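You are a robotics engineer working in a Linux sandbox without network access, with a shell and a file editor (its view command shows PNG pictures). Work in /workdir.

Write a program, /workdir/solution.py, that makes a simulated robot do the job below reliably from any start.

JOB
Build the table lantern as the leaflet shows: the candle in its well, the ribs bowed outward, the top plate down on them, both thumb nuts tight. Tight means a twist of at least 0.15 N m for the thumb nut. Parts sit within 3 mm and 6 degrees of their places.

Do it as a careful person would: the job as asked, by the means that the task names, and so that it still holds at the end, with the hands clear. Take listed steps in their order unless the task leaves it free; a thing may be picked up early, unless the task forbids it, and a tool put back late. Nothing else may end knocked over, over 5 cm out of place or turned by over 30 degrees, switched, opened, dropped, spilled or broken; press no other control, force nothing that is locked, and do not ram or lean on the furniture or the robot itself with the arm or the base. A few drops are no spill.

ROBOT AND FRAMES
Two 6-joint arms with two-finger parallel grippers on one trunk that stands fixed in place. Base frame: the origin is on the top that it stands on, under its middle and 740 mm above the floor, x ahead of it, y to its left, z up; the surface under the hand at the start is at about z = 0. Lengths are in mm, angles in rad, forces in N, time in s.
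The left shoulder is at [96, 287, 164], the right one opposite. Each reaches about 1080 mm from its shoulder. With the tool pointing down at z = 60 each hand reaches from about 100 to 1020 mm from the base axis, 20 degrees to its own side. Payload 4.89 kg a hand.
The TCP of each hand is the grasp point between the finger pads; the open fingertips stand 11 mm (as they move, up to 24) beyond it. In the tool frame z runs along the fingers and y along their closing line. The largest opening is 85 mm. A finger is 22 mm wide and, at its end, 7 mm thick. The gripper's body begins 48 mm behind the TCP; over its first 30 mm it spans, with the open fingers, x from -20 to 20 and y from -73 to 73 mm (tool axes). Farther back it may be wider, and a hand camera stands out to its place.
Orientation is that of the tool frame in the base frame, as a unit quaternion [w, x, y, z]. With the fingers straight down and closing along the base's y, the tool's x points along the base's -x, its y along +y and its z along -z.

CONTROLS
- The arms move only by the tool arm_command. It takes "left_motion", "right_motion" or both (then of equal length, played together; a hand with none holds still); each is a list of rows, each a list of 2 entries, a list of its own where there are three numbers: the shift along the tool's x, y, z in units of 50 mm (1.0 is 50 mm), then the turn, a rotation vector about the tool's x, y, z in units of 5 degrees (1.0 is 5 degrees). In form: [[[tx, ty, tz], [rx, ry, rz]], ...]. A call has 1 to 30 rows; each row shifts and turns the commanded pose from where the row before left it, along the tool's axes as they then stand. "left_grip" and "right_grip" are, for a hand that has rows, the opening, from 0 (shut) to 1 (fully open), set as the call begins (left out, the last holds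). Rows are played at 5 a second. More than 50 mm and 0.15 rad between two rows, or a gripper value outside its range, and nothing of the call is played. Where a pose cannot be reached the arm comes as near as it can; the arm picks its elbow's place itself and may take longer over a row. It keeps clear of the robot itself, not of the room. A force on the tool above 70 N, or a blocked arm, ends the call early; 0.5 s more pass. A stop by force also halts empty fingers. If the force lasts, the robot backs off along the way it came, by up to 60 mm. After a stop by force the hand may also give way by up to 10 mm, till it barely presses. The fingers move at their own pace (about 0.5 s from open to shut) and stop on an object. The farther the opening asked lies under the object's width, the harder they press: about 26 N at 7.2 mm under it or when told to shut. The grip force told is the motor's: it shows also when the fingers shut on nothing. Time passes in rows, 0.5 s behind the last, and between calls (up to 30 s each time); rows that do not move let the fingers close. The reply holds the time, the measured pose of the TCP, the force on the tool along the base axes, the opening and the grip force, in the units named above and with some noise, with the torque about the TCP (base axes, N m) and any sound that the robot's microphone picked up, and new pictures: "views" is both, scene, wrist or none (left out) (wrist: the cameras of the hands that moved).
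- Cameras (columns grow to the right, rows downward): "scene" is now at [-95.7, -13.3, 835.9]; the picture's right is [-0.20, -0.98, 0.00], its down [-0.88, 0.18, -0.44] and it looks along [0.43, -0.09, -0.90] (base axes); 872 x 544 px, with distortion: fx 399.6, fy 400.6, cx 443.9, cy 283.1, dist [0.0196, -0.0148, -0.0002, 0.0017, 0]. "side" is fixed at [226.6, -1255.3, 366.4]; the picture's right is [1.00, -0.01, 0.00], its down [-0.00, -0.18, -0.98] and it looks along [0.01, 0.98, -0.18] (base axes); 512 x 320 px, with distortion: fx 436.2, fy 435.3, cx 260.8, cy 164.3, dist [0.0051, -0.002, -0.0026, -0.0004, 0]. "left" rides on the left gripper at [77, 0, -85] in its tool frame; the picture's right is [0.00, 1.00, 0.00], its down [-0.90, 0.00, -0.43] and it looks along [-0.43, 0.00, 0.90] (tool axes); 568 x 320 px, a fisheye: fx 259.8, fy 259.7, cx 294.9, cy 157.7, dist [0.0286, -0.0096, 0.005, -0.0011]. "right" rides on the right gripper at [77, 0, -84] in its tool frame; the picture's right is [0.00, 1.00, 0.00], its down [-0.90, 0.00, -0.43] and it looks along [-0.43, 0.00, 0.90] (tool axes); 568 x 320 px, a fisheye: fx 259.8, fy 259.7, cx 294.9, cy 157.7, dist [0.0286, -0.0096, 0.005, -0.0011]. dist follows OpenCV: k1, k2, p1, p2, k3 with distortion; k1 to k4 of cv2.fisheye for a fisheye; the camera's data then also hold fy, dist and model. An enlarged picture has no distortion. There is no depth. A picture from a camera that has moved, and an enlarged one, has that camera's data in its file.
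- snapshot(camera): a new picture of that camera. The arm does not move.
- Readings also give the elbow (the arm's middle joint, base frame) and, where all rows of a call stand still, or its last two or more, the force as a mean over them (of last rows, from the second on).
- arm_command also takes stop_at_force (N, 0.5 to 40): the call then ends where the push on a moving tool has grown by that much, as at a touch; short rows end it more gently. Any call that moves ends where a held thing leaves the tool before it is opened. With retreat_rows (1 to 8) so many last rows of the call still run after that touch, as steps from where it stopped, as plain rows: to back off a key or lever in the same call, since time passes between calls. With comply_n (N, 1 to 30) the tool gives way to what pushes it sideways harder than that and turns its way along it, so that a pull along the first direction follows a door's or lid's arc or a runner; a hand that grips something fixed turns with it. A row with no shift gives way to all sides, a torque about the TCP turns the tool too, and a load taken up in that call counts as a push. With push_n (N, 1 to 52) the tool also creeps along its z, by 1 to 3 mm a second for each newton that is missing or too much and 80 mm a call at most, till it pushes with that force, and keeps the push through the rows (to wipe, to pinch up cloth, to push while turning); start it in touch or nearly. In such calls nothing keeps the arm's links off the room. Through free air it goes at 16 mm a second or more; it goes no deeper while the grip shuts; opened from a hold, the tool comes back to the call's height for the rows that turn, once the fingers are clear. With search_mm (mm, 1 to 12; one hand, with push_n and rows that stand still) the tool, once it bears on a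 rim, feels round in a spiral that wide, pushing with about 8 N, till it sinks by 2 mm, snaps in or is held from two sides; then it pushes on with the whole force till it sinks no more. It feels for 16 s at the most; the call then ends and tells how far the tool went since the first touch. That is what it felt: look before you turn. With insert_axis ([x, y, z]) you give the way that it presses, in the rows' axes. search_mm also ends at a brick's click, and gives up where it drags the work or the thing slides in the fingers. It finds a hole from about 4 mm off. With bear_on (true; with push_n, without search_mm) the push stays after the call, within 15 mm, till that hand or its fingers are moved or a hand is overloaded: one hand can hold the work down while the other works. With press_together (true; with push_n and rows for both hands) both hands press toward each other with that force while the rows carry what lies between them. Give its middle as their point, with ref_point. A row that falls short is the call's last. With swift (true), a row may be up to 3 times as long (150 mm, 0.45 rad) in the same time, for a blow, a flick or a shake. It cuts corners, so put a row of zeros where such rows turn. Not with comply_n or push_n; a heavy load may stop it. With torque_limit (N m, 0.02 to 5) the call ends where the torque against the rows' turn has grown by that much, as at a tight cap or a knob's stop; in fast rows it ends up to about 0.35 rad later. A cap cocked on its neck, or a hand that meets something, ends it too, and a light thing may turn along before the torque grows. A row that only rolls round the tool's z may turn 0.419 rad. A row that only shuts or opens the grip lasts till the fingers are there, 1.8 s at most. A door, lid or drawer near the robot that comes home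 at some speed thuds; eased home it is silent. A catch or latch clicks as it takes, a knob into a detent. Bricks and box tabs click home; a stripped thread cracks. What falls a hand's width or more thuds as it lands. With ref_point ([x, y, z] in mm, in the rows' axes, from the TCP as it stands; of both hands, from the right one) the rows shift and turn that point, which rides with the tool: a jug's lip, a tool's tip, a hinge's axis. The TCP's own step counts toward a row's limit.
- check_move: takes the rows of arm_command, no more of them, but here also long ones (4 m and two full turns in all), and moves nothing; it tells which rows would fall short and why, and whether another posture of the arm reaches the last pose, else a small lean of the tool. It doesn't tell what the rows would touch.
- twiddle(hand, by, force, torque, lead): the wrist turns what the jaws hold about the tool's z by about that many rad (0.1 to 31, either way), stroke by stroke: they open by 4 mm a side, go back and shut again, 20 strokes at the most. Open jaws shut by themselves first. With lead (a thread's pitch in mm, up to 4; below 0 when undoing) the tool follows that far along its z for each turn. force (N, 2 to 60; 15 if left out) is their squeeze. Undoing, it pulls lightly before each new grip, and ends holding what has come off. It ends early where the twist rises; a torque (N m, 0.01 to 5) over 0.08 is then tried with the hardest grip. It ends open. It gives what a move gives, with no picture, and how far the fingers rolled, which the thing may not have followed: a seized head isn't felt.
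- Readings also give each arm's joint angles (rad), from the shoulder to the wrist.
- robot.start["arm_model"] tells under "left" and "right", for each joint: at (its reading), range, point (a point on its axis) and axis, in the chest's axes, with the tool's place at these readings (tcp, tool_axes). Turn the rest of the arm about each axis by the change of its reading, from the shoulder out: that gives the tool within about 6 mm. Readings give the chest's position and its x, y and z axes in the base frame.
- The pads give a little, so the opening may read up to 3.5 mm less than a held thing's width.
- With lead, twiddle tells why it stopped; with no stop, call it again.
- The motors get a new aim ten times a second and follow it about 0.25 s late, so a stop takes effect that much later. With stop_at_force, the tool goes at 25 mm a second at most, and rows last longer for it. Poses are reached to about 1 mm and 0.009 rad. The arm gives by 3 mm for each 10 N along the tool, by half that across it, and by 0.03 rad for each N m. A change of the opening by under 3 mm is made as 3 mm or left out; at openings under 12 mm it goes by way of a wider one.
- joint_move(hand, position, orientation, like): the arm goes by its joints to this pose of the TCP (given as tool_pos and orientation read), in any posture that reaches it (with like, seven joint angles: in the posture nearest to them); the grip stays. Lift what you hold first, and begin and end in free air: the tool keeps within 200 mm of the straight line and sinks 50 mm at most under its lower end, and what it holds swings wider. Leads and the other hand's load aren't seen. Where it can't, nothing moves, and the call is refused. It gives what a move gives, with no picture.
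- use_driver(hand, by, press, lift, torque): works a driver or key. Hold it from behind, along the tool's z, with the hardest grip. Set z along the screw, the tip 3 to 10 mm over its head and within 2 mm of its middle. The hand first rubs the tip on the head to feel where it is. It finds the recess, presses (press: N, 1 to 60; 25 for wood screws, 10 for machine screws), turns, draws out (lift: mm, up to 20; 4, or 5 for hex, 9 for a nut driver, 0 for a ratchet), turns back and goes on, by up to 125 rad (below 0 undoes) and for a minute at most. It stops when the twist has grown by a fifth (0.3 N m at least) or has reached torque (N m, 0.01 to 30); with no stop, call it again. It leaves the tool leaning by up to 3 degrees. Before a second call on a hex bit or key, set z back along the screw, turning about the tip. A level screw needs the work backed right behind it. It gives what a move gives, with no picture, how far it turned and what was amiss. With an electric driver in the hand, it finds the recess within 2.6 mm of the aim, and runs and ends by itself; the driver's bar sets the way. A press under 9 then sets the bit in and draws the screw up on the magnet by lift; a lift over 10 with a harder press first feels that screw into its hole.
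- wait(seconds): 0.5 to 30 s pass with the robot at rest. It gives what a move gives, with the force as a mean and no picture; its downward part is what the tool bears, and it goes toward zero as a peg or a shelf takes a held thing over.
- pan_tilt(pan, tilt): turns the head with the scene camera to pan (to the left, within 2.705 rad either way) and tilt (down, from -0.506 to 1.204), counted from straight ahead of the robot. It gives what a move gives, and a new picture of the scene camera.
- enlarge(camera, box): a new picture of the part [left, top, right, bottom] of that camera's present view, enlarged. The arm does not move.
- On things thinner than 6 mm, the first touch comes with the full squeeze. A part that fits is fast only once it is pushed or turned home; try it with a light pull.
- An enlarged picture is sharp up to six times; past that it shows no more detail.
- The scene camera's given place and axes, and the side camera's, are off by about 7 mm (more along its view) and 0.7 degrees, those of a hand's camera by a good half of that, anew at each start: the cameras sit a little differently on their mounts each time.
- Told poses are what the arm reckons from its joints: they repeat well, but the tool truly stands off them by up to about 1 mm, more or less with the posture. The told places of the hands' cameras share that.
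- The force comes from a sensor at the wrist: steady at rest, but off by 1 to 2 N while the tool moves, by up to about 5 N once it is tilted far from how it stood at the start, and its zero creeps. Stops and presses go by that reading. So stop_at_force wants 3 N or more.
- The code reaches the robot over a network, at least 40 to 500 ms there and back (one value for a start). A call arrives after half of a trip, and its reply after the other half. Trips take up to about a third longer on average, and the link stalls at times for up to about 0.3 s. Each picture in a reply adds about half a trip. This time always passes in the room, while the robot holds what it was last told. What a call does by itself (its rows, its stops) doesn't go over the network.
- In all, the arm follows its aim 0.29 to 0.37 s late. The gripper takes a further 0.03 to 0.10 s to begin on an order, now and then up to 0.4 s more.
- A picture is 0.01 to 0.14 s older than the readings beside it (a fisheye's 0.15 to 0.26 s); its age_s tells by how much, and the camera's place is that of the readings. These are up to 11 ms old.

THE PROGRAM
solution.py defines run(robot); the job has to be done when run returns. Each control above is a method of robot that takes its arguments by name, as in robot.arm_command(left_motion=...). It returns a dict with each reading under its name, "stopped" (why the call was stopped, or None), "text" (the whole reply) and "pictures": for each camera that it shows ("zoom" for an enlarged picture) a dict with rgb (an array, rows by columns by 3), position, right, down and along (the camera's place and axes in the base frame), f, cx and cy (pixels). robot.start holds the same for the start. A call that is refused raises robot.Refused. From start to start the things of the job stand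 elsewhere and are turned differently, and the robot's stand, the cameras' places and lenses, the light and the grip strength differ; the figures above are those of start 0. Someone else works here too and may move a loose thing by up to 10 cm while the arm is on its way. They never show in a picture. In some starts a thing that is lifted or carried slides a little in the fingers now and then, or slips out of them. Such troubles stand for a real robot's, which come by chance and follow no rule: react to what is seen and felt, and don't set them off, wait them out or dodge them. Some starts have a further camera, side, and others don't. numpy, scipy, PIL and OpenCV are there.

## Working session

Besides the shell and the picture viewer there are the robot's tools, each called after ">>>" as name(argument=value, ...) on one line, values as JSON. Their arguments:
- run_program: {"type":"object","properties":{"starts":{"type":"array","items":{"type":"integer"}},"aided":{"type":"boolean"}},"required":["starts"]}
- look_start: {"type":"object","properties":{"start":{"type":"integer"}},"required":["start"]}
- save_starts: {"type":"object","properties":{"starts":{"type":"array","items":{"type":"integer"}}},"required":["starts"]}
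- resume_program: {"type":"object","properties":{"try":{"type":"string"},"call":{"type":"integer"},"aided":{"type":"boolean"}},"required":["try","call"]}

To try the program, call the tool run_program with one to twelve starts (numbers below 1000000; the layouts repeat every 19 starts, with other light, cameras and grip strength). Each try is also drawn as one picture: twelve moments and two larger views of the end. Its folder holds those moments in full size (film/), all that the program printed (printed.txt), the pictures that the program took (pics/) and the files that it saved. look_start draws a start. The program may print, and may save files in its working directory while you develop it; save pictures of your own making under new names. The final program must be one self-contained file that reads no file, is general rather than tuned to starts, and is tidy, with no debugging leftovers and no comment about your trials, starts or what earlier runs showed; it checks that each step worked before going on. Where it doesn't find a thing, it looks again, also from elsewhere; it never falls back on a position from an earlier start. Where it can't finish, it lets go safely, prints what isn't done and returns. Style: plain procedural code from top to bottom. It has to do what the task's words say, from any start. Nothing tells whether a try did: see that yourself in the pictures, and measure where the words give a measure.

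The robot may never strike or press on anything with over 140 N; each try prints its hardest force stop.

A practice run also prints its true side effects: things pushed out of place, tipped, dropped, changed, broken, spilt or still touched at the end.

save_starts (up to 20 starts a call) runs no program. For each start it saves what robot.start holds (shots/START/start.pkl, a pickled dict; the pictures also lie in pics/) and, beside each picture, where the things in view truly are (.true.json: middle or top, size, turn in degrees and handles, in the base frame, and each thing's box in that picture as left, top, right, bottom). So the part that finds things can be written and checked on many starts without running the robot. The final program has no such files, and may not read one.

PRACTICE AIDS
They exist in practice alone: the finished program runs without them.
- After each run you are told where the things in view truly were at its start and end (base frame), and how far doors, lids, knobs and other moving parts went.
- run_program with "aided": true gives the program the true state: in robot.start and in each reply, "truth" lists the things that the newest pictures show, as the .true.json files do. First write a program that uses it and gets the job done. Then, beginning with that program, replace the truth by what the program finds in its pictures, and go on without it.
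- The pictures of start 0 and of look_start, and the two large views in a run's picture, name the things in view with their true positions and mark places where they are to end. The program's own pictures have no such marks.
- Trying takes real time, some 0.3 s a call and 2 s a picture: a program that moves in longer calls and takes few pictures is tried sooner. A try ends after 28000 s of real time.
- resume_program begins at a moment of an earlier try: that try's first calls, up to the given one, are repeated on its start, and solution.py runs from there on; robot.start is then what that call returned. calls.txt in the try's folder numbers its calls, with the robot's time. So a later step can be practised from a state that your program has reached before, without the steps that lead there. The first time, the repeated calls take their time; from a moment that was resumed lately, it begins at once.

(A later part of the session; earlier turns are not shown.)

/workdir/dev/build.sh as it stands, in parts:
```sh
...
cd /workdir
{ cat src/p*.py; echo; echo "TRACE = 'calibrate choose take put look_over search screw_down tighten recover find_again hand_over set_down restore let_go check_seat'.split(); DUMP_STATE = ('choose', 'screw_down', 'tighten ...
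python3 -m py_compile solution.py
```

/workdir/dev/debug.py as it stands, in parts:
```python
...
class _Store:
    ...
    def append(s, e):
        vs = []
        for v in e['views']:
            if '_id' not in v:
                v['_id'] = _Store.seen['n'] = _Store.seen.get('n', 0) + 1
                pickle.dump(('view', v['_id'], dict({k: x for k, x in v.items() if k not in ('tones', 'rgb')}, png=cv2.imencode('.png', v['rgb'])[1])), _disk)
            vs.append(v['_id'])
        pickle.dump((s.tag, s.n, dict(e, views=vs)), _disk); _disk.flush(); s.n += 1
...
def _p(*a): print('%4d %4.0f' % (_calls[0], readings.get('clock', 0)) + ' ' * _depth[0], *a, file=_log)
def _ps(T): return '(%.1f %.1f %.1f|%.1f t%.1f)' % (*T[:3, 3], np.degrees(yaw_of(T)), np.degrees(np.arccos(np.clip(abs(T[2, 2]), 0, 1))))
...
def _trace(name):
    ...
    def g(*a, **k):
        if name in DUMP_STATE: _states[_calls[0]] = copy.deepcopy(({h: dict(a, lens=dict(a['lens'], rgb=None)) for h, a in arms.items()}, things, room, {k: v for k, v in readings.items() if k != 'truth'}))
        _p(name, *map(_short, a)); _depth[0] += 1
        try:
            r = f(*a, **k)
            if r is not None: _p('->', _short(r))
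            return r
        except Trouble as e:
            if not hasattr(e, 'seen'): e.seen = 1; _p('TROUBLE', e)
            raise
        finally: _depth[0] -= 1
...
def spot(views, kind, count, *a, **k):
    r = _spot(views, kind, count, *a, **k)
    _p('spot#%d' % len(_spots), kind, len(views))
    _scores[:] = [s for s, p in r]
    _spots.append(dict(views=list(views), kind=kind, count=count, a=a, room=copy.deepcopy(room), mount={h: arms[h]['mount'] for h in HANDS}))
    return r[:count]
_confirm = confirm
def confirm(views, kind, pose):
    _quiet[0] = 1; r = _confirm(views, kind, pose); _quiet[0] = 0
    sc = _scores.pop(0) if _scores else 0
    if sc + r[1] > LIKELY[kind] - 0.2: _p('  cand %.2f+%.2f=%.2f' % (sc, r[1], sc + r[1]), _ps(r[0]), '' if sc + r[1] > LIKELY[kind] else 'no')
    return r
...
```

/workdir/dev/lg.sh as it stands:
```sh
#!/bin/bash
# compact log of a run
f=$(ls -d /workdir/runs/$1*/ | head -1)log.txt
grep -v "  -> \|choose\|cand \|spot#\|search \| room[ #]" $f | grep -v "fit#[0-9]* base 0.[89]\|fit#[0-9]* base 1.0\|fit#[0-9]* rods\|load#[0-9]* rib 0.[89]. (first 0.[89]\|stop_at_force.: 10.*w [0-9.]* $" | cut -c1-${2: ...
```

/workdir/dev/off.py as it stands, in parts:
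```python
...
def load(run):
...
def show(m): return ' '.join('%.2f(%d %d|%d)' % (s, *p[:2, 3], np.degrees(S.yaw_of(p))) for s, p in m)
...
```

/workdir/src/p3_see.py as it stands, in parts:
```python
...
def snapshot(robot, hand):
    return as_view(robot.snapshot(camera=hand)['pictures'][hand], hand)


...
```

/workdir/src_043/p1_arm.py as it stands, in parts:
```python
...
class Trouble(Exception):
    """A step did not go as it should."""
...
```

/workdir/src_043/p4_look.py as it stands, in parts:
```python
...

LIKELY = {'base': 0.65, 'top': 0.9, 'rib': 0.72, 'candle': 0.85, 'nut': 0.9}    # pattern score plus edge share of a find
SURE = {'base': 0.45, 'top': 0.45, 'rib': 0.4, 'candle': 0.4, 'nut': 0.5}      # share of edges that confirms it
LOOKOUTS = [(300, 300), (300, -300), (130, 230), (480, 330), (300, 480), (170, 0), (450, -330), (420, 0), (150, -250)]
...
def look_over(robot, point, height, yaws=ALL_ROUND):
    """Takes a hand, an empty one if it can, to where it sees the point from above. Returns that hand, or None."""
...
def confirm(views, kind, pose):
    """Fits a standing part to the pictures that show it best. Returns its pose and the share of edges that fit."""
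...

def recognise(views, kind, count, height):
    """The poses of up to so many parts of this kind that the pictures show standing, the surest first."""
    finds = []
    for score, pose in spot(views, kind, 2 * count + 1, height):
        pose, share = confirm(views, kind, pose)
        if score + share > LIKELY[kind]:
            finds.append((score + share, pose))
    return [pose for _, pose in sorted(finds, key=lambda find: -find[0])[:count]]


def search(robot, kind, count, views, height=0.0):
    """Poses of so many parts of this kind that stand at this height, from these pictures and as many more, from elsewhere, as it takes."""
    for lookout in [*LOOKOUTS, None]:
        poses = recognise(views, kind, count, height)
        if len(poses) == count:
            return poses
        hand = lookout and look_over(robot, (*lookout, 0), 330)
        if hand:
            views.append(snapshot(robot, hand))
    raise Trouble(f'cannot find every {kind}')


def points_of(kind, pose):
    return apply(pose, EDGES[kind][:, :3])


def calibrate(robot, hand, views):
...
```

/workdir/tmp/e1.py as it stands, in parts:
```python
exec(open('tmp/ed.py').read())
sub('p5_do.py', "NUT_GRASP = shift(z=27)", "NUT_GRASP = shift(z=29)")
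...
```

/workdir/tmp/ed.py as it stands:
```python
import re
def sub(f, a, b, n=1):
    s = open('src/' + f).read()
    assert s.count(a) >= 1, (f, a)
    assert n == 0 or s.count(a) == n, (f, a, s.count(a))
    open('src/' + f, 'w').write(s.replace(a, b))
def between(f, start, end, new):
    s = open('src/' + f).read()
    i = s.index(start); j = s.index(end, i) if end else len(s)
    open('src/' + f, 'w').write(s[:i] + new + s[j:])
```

```bash
cd /workdir; grep -n "spot#.* rib" -A14 runs/044_start131/log.txt | head -50 | cut -c1-130; echo; grep -n "spot#.* rib" -A12 runs/044_start145/log.txt | head -28 | cut -c1-130;  grep "room#" runs/044_start145/log.txt | cut -c1-150
```

```text
30:  38   49  spot#5 rib 13
31-  38   49    cand 0.42+0.56=0.99 (310.0 220.3 18.0|89.9 t0.0) 
32-  38   49    cand 0.41+0.62=1.03 (219.9 220.6 18.0|90.1 t0.0) 
33-  38   49    cand 0.39+0.59=0.98 (220.8 -119.9 18.0|-90.0 t0.0) 
34-  38   49    cand 0.35+0.58=0.93 (265.8 -120.1 18.0|-89.8 t0.0) 
35-  38   49    cand 0.34+0.58=0.92 (310.4 -119.8 18.0|-89.4 t0.0) 
36-  38   49    cand 0.31+0.26=0.57 (310.2 251.9 18.0|-91.4 t0.0) no
37-  38   49    cand 0.27+0.26=0.54 (265.0 -150.4 18.0|88.2 t0.0) no
38-  38   49    cand 0.22+0.44=0.66 (264.7 220.3 18.0|91.7 t0.0) no
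39-  38   49  look_over  [300 300 0] 330
40-  40   66   -> right
41:  41   66  spot#6 rib 14
42-  41   66    cand 0.42+0.62=1.04 (219.9 220.6 18.0|90.2 t0.0) 
43-  41   66    cand 0.39+0.59=0.98 (220.8 -119.9 18.0|-90.0 t0.0) 
44-  41   66    cand 0.38+0.48=0.86 (310.0 220.3 18.0|90.1 t0.0) 
45-  41   66    cand 0.35+0.58=0.93 (265.8 -120.1 18.0|-89.8 t0.0) 
46-  41   66    cand 0.34+0.58=0.92 (310.4 -119.8 18.0|-89.4 t0.0) 
47-  41   66    cand 0.27+0.26=0.54 (265.0 -150.4 18.0|88.2 t0.0) no
48-  41   66    cand 0.23+0.44=0.68 (264.7 220.3 18.0|91.6 t0.0) no
49-  41   66  look_over  [300 -300 0] 330
50-  42   79   -> right
51:  43   79  spot#7 rib 15
52-  43   79    cand 0.42+0.62=1.04 (219.9 220.6 18.0|90.2 t0.0) 
53-  43   79    cand 0.39+0.59=0.97 (220.8 -120.0 18.0|-90.1 t0.0) 
54-  43   79    cand 0.38+0.48=0.86 (310.0 220.3 18.0|90.1 t0.0) 
55-  43   79    cand 0.37+0.42=0.79 (310.4 -119.6 18.0|-89.2 t0.0) 
56-  43   79    cand 0.37+0.47=0.83 (265.1 -119.3 18.0|-89.3 t0.0) 
57-  43   79    cand 0.33+0.20=0.53 (217.5 -151.0 18.0|83.8 t0.0) no
58-  43   79  look_over  [130 230 0] 330
59-  44   92   -> left
60:  45   92  spot#8 rib 16
61-  45   92    cand 0.40+0.62=1.02 (219.9 220.6 18.0|90.1 t0.0) 
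62-  45   92    cand 0.39+0.58=0.97 (309.8 220.7 18.0|89.6 t0.0) 
63-  45   92    cand 0.38+0.59=0.97 (220.8 -120.0 18.0|-90.1 t0.0) 
64-  45   92    cand 0.36+0.42=0.78 (310.4 -119.6 18.0|-89.2 t0.0) 
65-  45   92    cand 0.35+0.47=0.82 (265.1 -119.3 18.0|-89.3 t0.0) 
66-  45   92    cand 0.33+0.20=0.53 (217.5 -151.0 18.0|83.8 t0.0) no
67-  45   92    cand 0.26+0.44=0.70 (264.7 220.3 18.0|91.6 t0.0) no
68-  45   92  look_over  [480 330 0] 330
69-  46  102   -> left
70:  47  102  spot#9 rib 17
71-  47  102    cand 0.40+0.62=1.02 (219.9 220.6 18.0|90.1 t0.0) 
72-  47  102    cand 0.38+0.59=0.97 (220.8 -120.0 18.0|-90.1 t0.0) 
73-  47  102    cand 0.38+0.58=0.96 (309.8 220.7 18.0|89.6 t0.0) 
74-  47  102    cand 0.36+0.42=0.78 (310.4 -119.6 18.0|-89.2 t0.0) 
75-  47  102    cand 0.35+0.47=0.82 (265.1 -119.3 18.0|-89.3 t0.0) 
76-  47  102    cand 0.33+0.20=0.53 (217.5 -151.0 18.0|83.8 t0.0) no
77-  47  102    cand 0.26+0.44=0.70 (264.7 220.3 18.0|91.6 t0.0) no
78-  47  102  look_over  [300 480 0] 330
79-  48  116   -> left

30:  39   68  spot#5 rib 14
31-  39   68    cand 0.45+0.42=0.87 (320.8 170.6 18.0|89.2 t0.0) 
32-  39   68    cand 0.42+0.55=0.98 (320.7 -170.3 18.0|-90.4 t0.0) 
33-  39   68    cand 0.38+0.47=0.86 (366.4 170.3 18.0|91.2 t0.0) 
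34-  39   68    cand 0.38+0.62=1.00 (365.7 -170.7 18.0|-90.3 t0.0) 
35-  39   68    cand 0.36+0.54=0.90 (410.3 -170.5 18.0|-90.0 t0.0) 
36-  39   68    cand 0.24+0.36=0.60 (410.6 170.3 18.0|88.2 t0.0) no
37-  39   68  look_over  [300 300 0] 330
38-  40   83   -> left
39:  41   83  spot#6 rib 15
40-  41   83    cand 0.45+0.42=0.87 (320.8 170.6 18.0|89.2 t0.0) 
41-  41   83    cand 0.42+0.55=0.97 (320.7 -170.3 18.0|-90.4 t0.0) 
42-  41   83    cand 0.38+0.47=0.85 (366.4 170.3 18.0|91.2 t0.0) 
43-  41   83    cand 0.38+0.62=0.99 (365.7 -170.7 18.0|-90.3 t0.0) 
44-  41   83    cand 0.34+0.54=0.88 (410.3 -170.5 18.0|-90.0 t0.0) 
45-  41   83    cand 0.24+0.36=0.60 (410.6 170.3 18.0|88.2 t0.0) no
46-  41   83  look_over  [300 -300 0] 330
47-  42   96   -> right
48:  43   96  spot#7 rib 16
49-  43   96    cand 0.52+0.12=0.64 (402.9 -537.5 18.0|-86.6 t0.0) no
50-  43   96    cand 0.45+0.42=0.87 (320.8 170.6 18.0|89.2 t0.0) 
51-  43   96    cand 0.41+0.55=0.96 (320.8 -170.3 18.0|-90.4 t0.0) 
52-  43   96    cand 0.38+0.47=0.85 (366.4 170.3 18.0|91.2 t0.0) 
53-  43   96    cand 0.37+0.62=0.99 (365.7 -170.7 18.0|-90.3 t0.0) 
54-  43   96    cand 0.35+0.54=0.89 (410.3 -170.5 18.0|-90.0 t0.0) 
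55-  43   96  look_over  [130 230 0] 330
56-  44  108   -> left
57:  45  108  spot#8 rib 17
   4    3 room#0 [737.8 574. ] ['0'] 0.88(508 76|-4) 0.37(376 -344|29) 0.37(576 372|-24) 0.35(716 -344|-4) 0.23(492 -660|-29) 0.21(504 664|2) 0.16(212
   8   16 room#1 [737.8 582. ] ['0'] 0.91(508 76|-4) 0.43(292 -260|26) 0.36(220 160|18) 0.35(716 -344|-4) 0.33(564 376|-19) 0.32(4 412|-24) 0.25(436 -
  39   68 room#3 [737.8 582. ] ['0', '1'] 0.83(508 76|-4) 0.49(556 376|-18) 0.49(316 -440|-18) 0.35(716 -340|-4) 0.35(256 -88|-12) 0.27(-40 -428|-29) 
  61  198 room#15 [737.8 582. ] ['0'] 0.74(492 92|-8) 0.47(288 -128|6) 0.42(292 -436|-26) 0.37(300 324|-9) 0.23(728 536|-8) 0.19(80 660|29) 0.16(756 2
  66  215 room#16 [737.8 582. ] ['0'] 0.81(496 92|-6) 0.46(288 -128|6) 0.37(320 -440|-18) 0.26(-40 -428|-29) 0.25(584 380|-29) 0.24(40 436|12) 0.21(52
  97  267 room#18 [737.8 582. ] ['0'] 0.81(508 72|-4) 0.46(320 -440|-18) 0.37(584 -220|29) 0.35(288 -132|6) 0.30(580 364|-29) 0.25(24 500|0) 0.24(-40 
```

```bash
cd /workdir; cat > dev/t17.py <<'E'
import re, glob, json, numpy as np, pickle
rows=[]
for f in sorted(glob.glob('/workdir/runs/04[1-4]_*/log.txt')):
    kind=None; C=[]
    for l in open(f):
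        m=re.search(r'spot#\d+ (\w+) (\d+)', l)
        if m: kind=m.group(1)
        m=re.search(r'cand (\S+)\+(\S+)=\S+ \((\S+) (\S+) (\S+)\|(\S+) ', l)
        if m: C.append((kind,)+tuple(map(float,m.groups())))
        if 'choose' in l: break
    try: T=pickle.load(open(f[:-3]+'pkl','rb'))['truth']
    except Exception: continue
    ks=sorted(T)[:25]
    truth=[t for k in ks for t in (T[k] if isinstance(T[k],list) else T[k].get('things',[]))]
    if not rows: print(truth[0])
    names={'rib':'lantern rib','nut':'thumb nut','candle':'electric candle','top':'top plate','base':'lantern base'}
    for c in C:
        P=[t for t in truth if t.get('name')==names[c[0]]]
        ok=False
        for t in P:
            p=np.array(t.get('middle'))[:2]
            if c[0]=='rib':
                q=np.array(c[3:5])+6.3*np.array([np.cos(np.radians(c[6])),np.sin(np.radians(c[6]))])
                ok|=np.linalg.norm(p-q)<5
            else: ok|=np.linalg.norm(p-c[3:5])<8
        rows.append((c[0],ok,c[1],c[2],f.split('/')[-2],c[3:]))
for k in ('base','top','rib','candle','nut'):
    for ok in (True,False):
        R=[r for r in rows if r[0]==k and r[1]==ok]
        if not R: continue
        a=np.array([r[2:4] for r in R])
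        print(k,ok,len(R),'score',np.percentile(a[:,0],[0,5,50,95,100]).round(2),'share',np.percentile(a[:,1],[0,5,50,95,100]).round(2))
        R=sorted(set(R),key=lambda r:(r[2]+r[3])*(1 if ok else -1))
        print('    ',[(r[2],r[3],r[4][-3:]) for r in R[:8]])
        R=sorted(set(R),key=lambda r:(r[3])*(1 if ok else -1))
        print('    ',[(r[2],r[3],r[4][-3:]) for r in R[:8]])
E
python3 dev/t17.py
```

```text
{'name': 'lantern base', 'centre': [288.0, 65.0, 78.0], 'size': [164.0, 142.0, 156.0], 'yaw': -80.0, 'tilt': 0, 'foot_top_z': [0.0, 156.0]}Traceback (most recent call last):
  File "/workdir/dev/t17.py", line 21, in <module>
    p=np.array(t.get('middle'))[:2]
      ~~~~~~~~~~~~~~~~~~~~~~~~~^^^^
IndexError: too many indices for array: array is 0-dimensional, but 1 were indexed
```

```bash
cd /workdir; sed -i "s/t.get('middle')/t.get('centre')/" dev/t17.py; python3 dev/t17.py
```

```text
{'name': 'lantern base', 'centre': [288.0, 65.0, 78.0], 'size': [164.0, 142.0, 156.0], 'yaw': -80.0, 'tilt': 0, 'foot_top_z': [0.0, 156.0]}
base True 38 score [0.68 0.76 0.88 0.92 0.93] share [0.36 0.38 0.58 0.98 0.99]
     [(0.8, 0.36, '145'), (0.76, 0.41, '164'), (0.83, 0.37, '141'), (0.8, 0.4, '145'), (0.68, 0.53, '135'), (0.77, 0.46, '131'), (0.73, 0.51, '162'), (0.85, 0.39, '149')]
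     [(0.8, 0.36, '145'), (0.83, 0.37, '141'), (0.9, 0.38, '165'), (0.85, 0.39, '149'), (0.8, 0.4, '145'), (0.76, 0.41, '164'), (0.89, 0.41, '139'), (0.85, 0.44, '137')]
base False 49 score [0.21 0.26 0.49 0.84 0.91] share [0.1  0.11 0.2  0.61 0.83]
     [(0.89, 0.83, '148'), (0.88, 0.75, '142'), (0.91, 0.7, '163'), (0.79, 0.47, '151'), (0.69, 0.42, '147'), (0.69, 0.41, '147'), (0.79, 0.29, '130'), (0.72, 0.36, '166')]
     [(0.89, 0.83, '148'), (0.88, 0.75, '142'), (0.91, 0.7, '163'), (0.79, 0.47, '151'), (0.69, 0.42, '147'), (0.69, 0.41, '147'), (0.72, 0.36, '166'), (0.31, 0.34, '146')]
top True 43 score [0.7  0.75 0.87 0.94 0.95] share [0.46 0.51 0.63 0.8  0.91]
     [(0.7, 0.53, '131'), (0.81, 0.47, '143'), (0.86, 0.46, '131'), (0.75, 0.59, '150'), (0.85, 0.51, '147'), (0.75, 0.61, '150'), (0.75, 0.62, '169'), (0.84, 0.54, '131')]
     [(0.86, 0.46, '131'), (0.81, 0.47, '143'), (0.85, 0.51, '147'), (0.88, 0.52, '149'), (0.7, 0.53, '131'), (0.84, 0.54, '131'), (0.93, 0.56, '165'), (0.83, 0.56, '131')]
rib True 674 score [0.21 0.25 0.38 0.45 0.61] share [0.36 0.4  0.54 0.68 0.77]
     [(0.24, 0.36, '145'), (0.25, 0.36, '145'), (0.22, 0.4, '131'), (0.26, 0.36, '145'), (0.21, 0.41, '131'), (0.23, 0.4, '131'), (0.22, 0.41, '131'), (0.23, 0.4, '131')]
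     [(0.38, 0.36, '131'), (0.25, 0.36, '145'), (0.24, 0.36, '145'), (0.26, 0.36, '145'), (0.27, 0.36, '145'), (0.4, 0.37, '131'), (0.3, 0.37, '131'), (0.39, 0.37, '131')]
rib False 110 score [0.23 0.28 0.39 0.52 0.53] share [0.1  0.12 0.17 0.27 0.48]
     [(0.3, 0.48, '129'), (0.48, 0.22, '135'), (0.44, 0.24, '144'), (0.44, 0.23, '144'), (0.53, 0.13, '145'), (0.45, 0.21, '163'), (0.49, 0.16, '135'), (0.52, 0.12, '145')]
     [(0.3, 0.48, '129'), (0.3, 0.32, '163'), (0.23, 0.29, '150'), (0.25, 0.28, '169'), (0.29, 0.28, '166'), (0.25, 0.27, '141'), (0.31, 0.26, '131'), (0.27, 0.26, '131')]
candle True 36 score [0.52 0.61 0.77 0.88 0.9 ] share [0.45 0.48 0.64 0.74 0.77]
     [(0.63, 0.49, '133'), (0.52, 0.64, '143'), (0.58, 0.63, '143'), (0.67, 0.6, '139'), (0.73, 0.55, '142'), (0.62, 0.7, '135'), (0.62, 0.7, '141'), (0.75, 0.57, '148')]
     [(0.87, 0.45, '134'), (0.9, 0.47, '136'), (0.63, 0.49, '133'), (0.82, 0.51, '145'), (0.9, 0.53, '140'), (0.83, 0.55, '149'), (0.73, 0.55, '142'), (0.75, 0.57, '148')]
candle False 11 score [0.44 0.44 0.49 0.57 0.59] share [0.11 0.12 0.28 0.37 0.39]
     [(0.52, 0.35, '162'), (0.44, 0.39, '166'), (0.47, 0.33, '137'), (0.49, 0.31, '147'), (0.5, 0.28, '147'), (0.44, 0.32, '139'), (0.49, 0.25, '135'), (0.59, 0.13, '162')]
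     [(0.44, 0.39, '166'), (0.52, 0.35, '162'), (0.47, 0.33, '137'), (0.44, 0.32, '139'), (0.49, 0.31, '147'), (0.5, 0.28, '147'), (0.49, 0.25, '135'), (0.45, 0.23, '144')]
nut True 78 score [0.41 0.65 0.89 0.93 0.95] share [0.23 0.35 0.59 0.73 0.77]
     [(0.41, 0.32, '146'), (0.53, 0.23, '165'), (0.49, 0.35, '146'), (0.7, 0.34, '146'), (0.66, 0.38, '146'), (0.67, 0.39, '165'), (0.72, 0.35, '144'), (0.59, 0.51, '148')]
     [(0.53, 0.23, '165'), (0.41, 0.32, '146'), (0.7, 0.34, '146'), (0.72, 0.35, '144'), (0.49, 0.35, '146'), (0.66, 0.38, '146'), (0.74, 0.38, '144'), (0.67, 0.39, '165')]
nut False 4 score [0.28 0.3  0.44 0.47 0.48] share [0.23 0.24 0.35 0.45 0.46]
     [(0.44, 0.41, '169'), (0.28, 0.46, '142'), (0.43, 0.29, '162'), (0.48, 0.23, '162')]
     [(0.28, 0.46, '142'), (0.44, 0.41, '169'), (0.43, 0.29, '162'), (0.48, 0.23, '162')]
```

```bash
cd /workdir; python3 - <<'E'
exec(open('tmp/ed.py').read())
sub('p4_look.py', """LIKELY = {'base': 0.65, 'top': 0.9, 'rib': 0.72, 'candle': 0.85, 'nut': 0.9}    # pattern score plus edge share of a find
SURE = {'base': 0.45, 'top': 0.45, 'rib': 0.4, 'candle': 0.4, 'nut': 0.5}      # share of edges that confirms it""",
"""LIKELY = {'base': 1.0, 'top': 1.3, 'rib': 1.0, 'candle': 1.4, 'nut': 1.4}   # a find's pattern score plus twice its edge share
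SURE = {'base': 0.45, 'top': 0.45, 'rib': 0.4, 'candle': 0.4, 'nut': 0.5}   # the share of edges that confirms it from close by""")
between('p4_look.py', "def recognise(", "def points_of(", '''def search(robot, kind, count, views, height=0.0):
    """Poses of so many parts of this kind that stand at this height, from these pictures and as many more, from elsewhere,
    as it takes. The more of the table has been seen, the less clearly the best finds have to show."""
    for looks, lookout in enumerate([*LOOKOUTS, None]):
        finds = [(score, *confirm(views, kind, pose)) for score, pose in spot(views, kind, 2 * count + 1, height)]
        merits = np.array([score + 2 * share for score, _, share in finds])
        best = np.argsort(-merits)[:count]
        if merits[best[-1]] > LIKELY[kind] * (1 - looks / 70):
            return [finds[index][1] for index in best]
        hand = lookout and look_over(robot, (*lookout, 0), 330)
        if hand:
            views.append(snapshot(robot, hand))
    raise Trouble(f'cannot find every {kind}')


''')
s=open('dev/debug.py').read()
s=s.replace("""if sc + r[1] > LIKELY[kind] - 0.2: _p('  cand %.2f+%.2f=%.2f' % (sc, r[1], sc + r[1]), _ps(r[0]), '' if sc + r[1] > LIKELY[kind] else 'no')""","""if sc + 2 * r[1] > LIKELY[kind] - 0.25: _p('  cand %.2f+%.2f=%.2f' % (sc, r[1], sc + 2 * r[1]), _ps(r[0]), '' if sc + 2 * r[1] > LIKELY[kind] else 'no')""")
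s=s.replace("    return r[:count]\n","    return r\n")
open('dev/debug.py','w').write(s)
E
dev/lg.sh 044_start131 170 | awk '/rib 5 has slipped/{f=1} f' | grep -v "look_over" | head -120
```

```text
 344  750  TROUBLE the rib 5 has slipped out of the fingers
 344  750 recover 
 347  755  find_again  rib 5
 353  763   sift#53 3 0.79(251 -33 3 t90) 0.41(275 -12 3 t90)
 359  784   sift#54 3 0.97(249 -34 5 t89) 0.58(273 -14 4 t89)
 359  784   made out#98 rib 5 0.78 (200.6 -60.3 3.4|-55.1 t89.8) axis [ 0.82  0.57 -0.  ]
 359  784 take  left rib 5 (15.9 -22.3 55.9|175.9 t89.8)
 362  802  fit#99 rib 0.80 (200.7 -61.0 3.5|-54.7 t89.8) [ 0.6  -0.1  -0.32] [-0.01 -0.38  0.01]
 367  808   load#100 rib 0.81 (first 0.75) (201.9 -63.9 3.4|-52.8 t89.7) [ 2.81  0.06 -0.76] [-0.15 -1.92 -0.18] 
 368  810  TROUBLE the rib 5 has slipped out of the fingers
 368  810 recover 
 371  815  find_again  rib 5
 377  826   sift#55 3 0.80(249 -32 4 t90)
 383  844   sift#56 3 0.98(248 -34 5 t87) 0.51(270 -9 5 t91)
 383  844   made out#101 rib 5 0.77 (201.8 -66.2 3.1|-48.5 t89.9) axis [0.75 0.66 0.  ]
 383  844 take  right rib 5 (15.9 -22.3 56.0|-177.1 t89.9)
 387  865  fit#102 rib 0.79 (201.8 -67.3 3.0|-48.1 t90.0) [ 0.82  0.1  -0.77] [-0.05 -0.42  0.01]
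 391  870   load#103 rib 0.76 (first 0.75) (202.6 -69.2 2.5|-46.9 t89.9) [ 1.99  0.49 -0.69] [-0.15 -1.21 -0.3 ] 
 393  874 hand_over  right
 395  884   load#104 rib 0.73 (first 0.73) (363.1 -15.3 88.5|-0.5 t45.1) [-0.16  0.09  0.09] [0.07 0.17 0.13] 
 398  889  fit#105 rib 0.93 (363.5 -15.0 88.6|-0.6 t45.0) [0.32 0.11 0.32] [ 0.07  0.07 -0.02]
 402  896  let_go  right
 406  900 put  left (-0.0 -48.0 18.0|-90.0 t0.0)
 417  914  play left {'stop_at_force': 6} (222.4 36.2 123.2|102.8 t0.4) short [-0.01 -1.23  7.81] F [0.0, -0.3, 1.9] w 6.0 stopped in row 13 (left hand): the force on the
 418  914 let_go  left
 421  918 check_seat  left rib 5
 423  918  fit#114 rib 0.88 (217.7 56.1 17.8|-77.3 t0.2) [-0.38  0.28  0.13] [0.5  0.01 0.21]
 423  918 take  left rib 3 (20.0 0.0 105.0|180.0 t0.0)
 427  923  fit#115 rib 0.77 (265.5 -120.0 18.0|-89.3 t0.1) [-0.76  0.2  -0.02] [0.09 0.01 2.07]
 434  933 put  left (-41.6 -24.0 18.0|-150.0 t0.0)
 436  936   load#117 rib 0.55 (first 0.45) (176.8 64.1 82.9|-137.2 t0.6) [1.05 0.27 8.49] [0.36 0.54 0.49] SLID
 438  939  TROUBLE the rib 3 has slipped out of the fingers
 438  939 recover 
 441  944  find_again  rib 3
 448  959   sift#57 3 0.43(175 85 34 t90) 0.36(178 75 63 t21)
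 455  983   sift#58 3 0.49(178 86 32 t74) 0.32(161 64 66 t25) 0.29(162 110 68 t22)
 455  983   made out#119 rib 3 0.62 (171.6 31.6 19.8|163.7 t76.8) axis [0.25 0.94 0.23]
 455  983 take  left rib 4 (20.0 0.0 105.0|180.0 t0.0)
 459 1004  fit#120 rib 0.84 (310.0 -120.3 17.9|-90.1 t0.1) [-0.63 -0.54 -0.14] [-0.01 -0.09 -0.45]
 465 1013 put  left (-41.6 -24.0 18.0|-150.0 t0.0)
 473 1020   load#126 rib 0.89 (first 0.49) (173.3 69.3 41.3|-137.7 t2.3) [-1.8   0.52  5.67] [0.31 2.23 0.01] SLID
 478 1027  play left {'stop_at_force': 6} (153.5 56.7 121.4|42.4 t1.3) short [-1.26 -0.43 11.33] F [0.1, -0.7, 2.0] w 6.0 stopped in row 9 (left hand): the force on the t
 479 1027   load#127 rib 0.53 (first 0.49) (171.3 69.2 21.3|-137.6 t2.7) [-0.55  0.55  0.04] [0.58 0.23 0.25] 
 481 1030   load#128 rib 0.53 (first 0.49) (171.7 69.9 49.4|-137.5 t2.7) [ 0.02 -0.07  0.07] [0.02 0.01 0.07] 
 482 1030  fit#129 base 0.78 (209.8 107.1 0.1|11.9 t0.0) [3.41 3.75 0.05] [ 0.01 -0.01 -0.14]
 484 1032   load#130 rib 0.52 (first 0.49) (174.1 74.7 37.2|-138.2 t0.3) [-0.12  0.01  0.02] [0.02 0.06 0.  ] 
 487 1034   load#132 rib 0.53 (first 0.50) (173.8 74.6 30.6|-138.2 t0.5) [-0.02 -0.    0.04] [-0.    0.02 -0.02] 
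 489 1038  play left {'stop_at_force': 6} (161.6 63.4 124.2|41.8 t3.2) short [ 0.06  0.17 13.21] F [0.2, -0.3, 1.9] w 6.0 stopped in row 9 (left hand): the force on the t
 490 1038   load#133 rib 0.54 (first 0.50) (174.1 75.4 23.4|-138.2 t0.4) [ 0.03 -0.    0.04] [ 0.01 -0.   -0.01] 
 492 1041   load#134 rib 0.50 (first 0.46) (173.8 75.6 49.0|-138.2 t0.5) [ 0.14 -0.02  0.06] [-0.02 -0.04  0.  ] 
 495 1043   load#136 rib 0.51 (first 0.48) (172.7 73.9 36.8|-138.2 t0.5) [0.02 0.   0.07] [0.   0.01 0.01] 
 498 1045   load#138 rib 0.52 (first 0.51) (171.9 74.1 31.1|-138.2 t0.4) [-0.18 -0.05  0.06] [-0.04  0.09 -0.  ] 
 501 1050  play left {'stop_at_force': 6} (160.3 61.9 123.6|41.8 t3.2) short [ 0.02  0.32 12.74] F [0.2, 0.0, 2.3] w 6.0 stopped in row 9 (left hand): the force on the to
 502 1050   load#139 rib 0.55 (first 0.49) (172.8 74.0 23.1|-138.2 t0.3) [-0.05  0.01  0.07] [ 0.01  0.04 -0.02] 
 504 1053   load#140 rib 0.54 (first 0.51) (172.6 74.8 49.3|-138.2 t0.4) [0.12 0.05 0.05] [ 0.05 -0.03 -0.01] 
 507 1055   load#142 rib 0.54 (first 0.50) (174.9 76.0 37.8|-138.2 t0.3) [-0.17 -0.01  0.06] [-0.01  0.09  0.01] 
 510 1057   load#144 rib 0.52 (first 0.49) (174.9 76.0 31.5|-138.2 t0.3) [-0.03  0.    0.07] [0.   0.03 0.01] 
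 510 1057 recover 
 512 1061 put  left (41.6 -24.0 18.0|-30.0 t0.0)
 514 1065   load#145 rib 0.55 (first 0.49) (256.4 99.3 79.6|-18.5 t0.9) [-1.62 -0.2   6.29] [-0.18  0.76 -0.01] SLID
 517 1068   load#147 rib 0.52 (first 0.50) (254.4 90.1 36.9|-18.5 t0.4) [ 0.01 -0.   -0.  ] [ 0.02 -0.   -0.  ] 
 520 1070   load#149 rib 0.54 (first 0.52) (255.3 92.4 32.2|-18.5 t0.5) [-0.05  0.    0.07] [0.01 0.04 0.04] 
 522 1075  play left {'stop_at_force': 6} (273.3 87.3 111.0|161.5 t3.5) short [0.54 0.35 7.79] F [0.7, 0.6, 1.6] w 6.0 stopped in row 13 (left hand): the force on the too
 523 1075   load#150 rib 0.48 (first 0.44) (255.3 92.5 17.0|-18.6 t0.4) [-0.01  0.14  0.06] [ 0.07  0.02 -0.07] 
 523 1075 let_go  left
 526 1079 check_seat  left rib 4
 528 1079  fit#152 rib 0.21 (255.8 92.3 17.2|-18.4 t1.1) [ 0.54 -0.04  0.23] [-0.77  0.22  0.18]
 528 1079  fit#153 rib 0.22 (255.4 92.3 19.2|-18.3 t2.1) [-0.44 -0.19  1.95] [-0.8   0.57  0.1 ]
 528 1079  TROUBLE the rib 4 does not sit right
 528 1079 recover 
 531 1084  find_again  rib 4
 538 1095   sift#59 3 0.72(338 84 10 t96)
 545 1114   sift#60 3 0.80(336 85 11 t97)
 545 1114   made out#154 rib 4 0.61 (284.3 105.5 21.9|-104.2 t81.2) axis [ 0.96 -0.24 -0.15]
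 545 1114 take  left rib 4 (15.8 -16.1 53.5|-76.3 t81.1)
 548 1134  fit#155 rib 0.64 (284.8 105.1 21.4|-104.1 t81.1) [0.21 0.43 0.65] [-0.02 -0.09 -0.02]
 548 1134  fit#156 rib 0.65 (284.7 105.2 21.1|-104.1 t81.1) [-0.04  0.24 -0.07] [0.   0.03 0.01]
 552 1139   load#157 rib 0.68 (first 0.65) (283.8 103.8 21.3|-102.9 t81.3) [ 1.92  0.16 -0.7 ] [ 0.15 -1.22 -0.15] 
 554 1143 hand_over  left
 557 1151   load#158 rib 0.80 (first 0.62) (275.8 -81.6 89.6|-119.5 t47.3) [0.32 2.65 0.09] [ 2.28 -0.22  0.04] 
 561 1161  fit#159 rib 0.74 (275.0 -81.4 89.6|-119.3 t47.3) [ 0.19 -0.51 -0.6 ] [ 0.08 -0.14  0.14]
 566 1169  let_go  left
 570 1172 put  right (41.6 -24.0 18.0|-30.0 t0.0)
 570 1172  TROUBLE the right arm has no free way
 570 1172 recover 
 574 1180 put  right (-41.6 -24.0 18.0|-150.0 t0.0)
 584 1198   load#165 rib 0.88 (first 0.51) (173.7 73.0 39.7|-137.8 t0.4) [0.92 0.44 3.81] [0.23 0.2  0.06] SLID
 587 1203  play right {'stop_at_force': 6} (159.3 61.4 121.2|42.2 t0.6) short [-0.06 -0.08 10.18] F [-0.3, -0.9, 3.4] w 6.0 stopped in row 11 (right hand): the force on t
 588 1203   load#166 rib 0.52 (first 0.47) (173.5 73.6 19.7|-137.7 t0.5) [ 0.36 -0.46  0.04] [-0.12 -0.14  0.19] 
 588 1203 let_go  right
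 591 1208 check_seat  right rib 4
 593 1208  fit#168 rib 0.22 (172.3 75.6 19.3|-138.0 t0.5) [-0.51 -2.28 -0.34] [-0.87 -0.   -0.37]
 593 1208  fit#169 rib 0.19 (173.9 77.1 17.9|-138.0 t1.5) [-2.14 -0.01 -1.45] [-0.4  -1.43  0.02]
 593 1208  TROUBLE the rib 4 does not sit right
 593 1208 recover 
 596 1213  find_again  rib 4
 602 1224   sift#61 3 0.57(105 29 12 t98) 0.43(127 34 45 t133)
 610 1255   sift#62 3 0.81(106 30 11 t97) 0.49(132 45 21 t98)
 610 1255   made out#170 rib 4 0.61 (141.8 75.0 21.8|-45.7 t81.2) axis [-0.71 -0.69 -0.15]
 610 1255 take  right rib 4 (15.8 16.1 53.5|76.2 t81.1)
 613 1273  fit#171 rib 0.45 (141.3 74.3 21.6|-45.7 t81.2) [ 0.13 -0.01  0.92] [-0.01 -0.01  0.  ]
 613 1273  fit#172 rib 0.45 (141.4 74.3 21.5|-45.8 t81.2) [ 0.04 -0.14 -0.07] [ 0.   -0.06  0.01]
 618 1279   load#173 rib 0.42 (first 0.40) (141.3 74.3 21.6|-45.7 t81.2) [0. 0. 0.] [-0.  0.  0.] 
 618 1279  TROUBLE cannot see how the rib 4 sits in the fingers
 618 1279 recover 
 620 1283 hand_over  right
 622 1293   load#174 rib 0.38 (first 0.33) (417.2 -149.2 91.2|-149.8 t49.8) [0. 0. 0.] [-0.  0.  0.] 
 622 1293  TROUBLE cannot see how the rib 4 sits in the fingers
 622 1293 recover 
 624 1296 hand_over  right
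 626 1302   load#175 rib 0.32 (first 0.27) (266.9 -150.9 91.6|-149.9 t49.9) [0. 0. 0.] [-0.  0.  0.] 
 626 1302  TROUBLE cannot see how the rib 4 sits in the fingers
 626 1302 recover 
 628 1306 set_down  right
 628 1306  TROUBLE nowhere to set the rib 4 down
 628 1306 recover 
 629 1311 set_down  right
 629 1311  TROUBLE nowhere to set the rib 4 down
 629 1311 recover 
 630 1316 set_down  right
```

View /workdir/runs/044_start131/film.png

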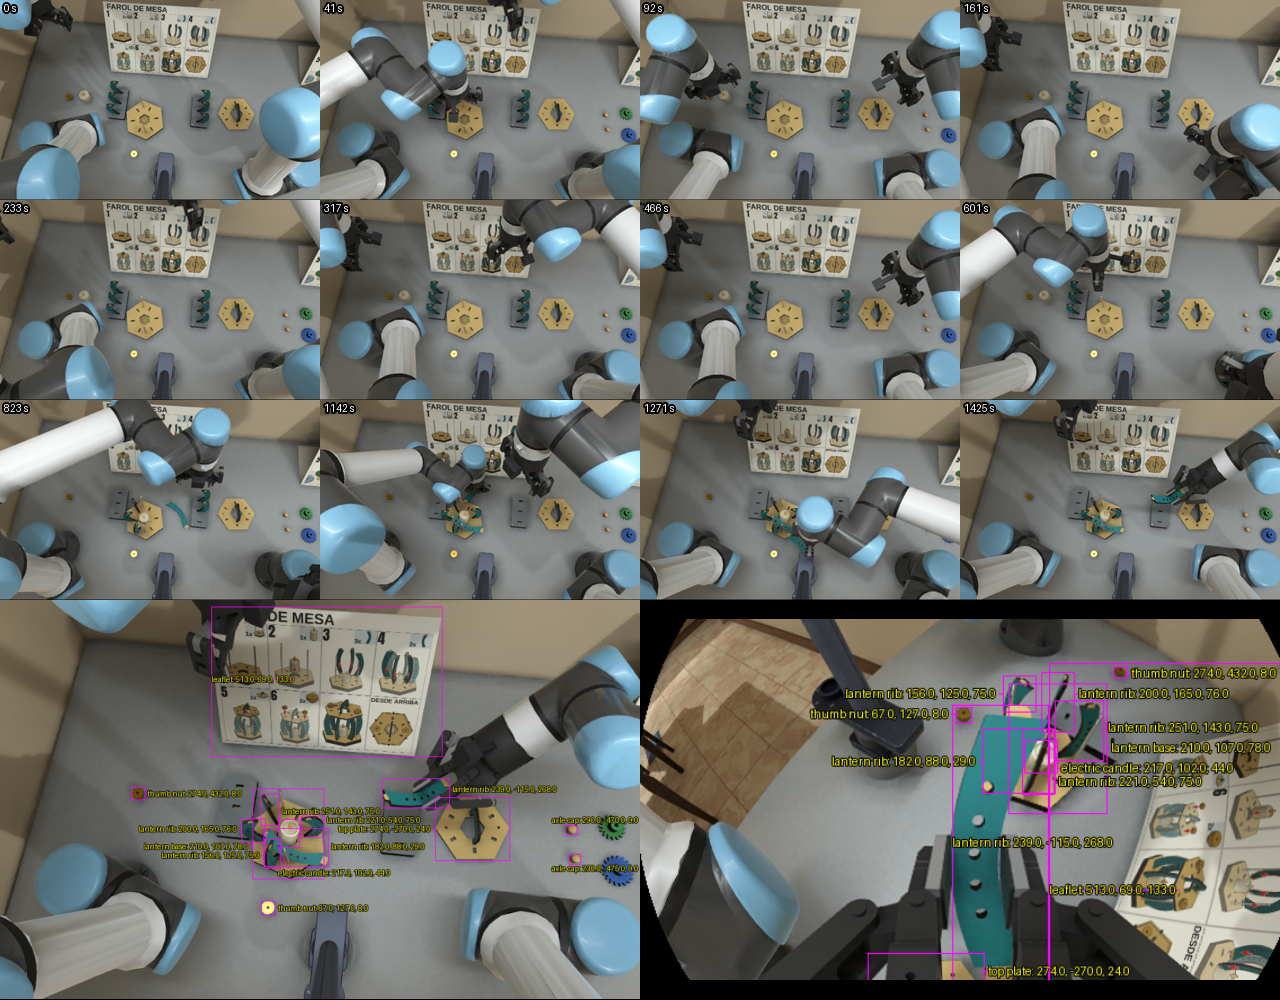

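```bash
cd /workdir; cat dev/fits.py; python3 dev/fits.py 044_start131 117 125 126 127 145 150 165 166 173
```

```text
import sys; sys.path.insert(0,'/workdir/dev')
from off import *
L=load(sys.argv[1]); ims=[]
for i in sys.argv[2:]:
    f=L['fits'][int(i)]; use(f)
    im=draw(f['views'][0],f['kind'],f['r'][0],*(f['a'][:1]),size=500)
    cv2.putText(im,'%s %s %.2f'%(i,f['kind'],f['r'][1]),(5,20),0,0.6,(255,255,0),2); ims.append(im)
montage(ims,min(len(ims),4 if len(ims)>6 else 3),'/workdir/tmp/a.png',500)
```

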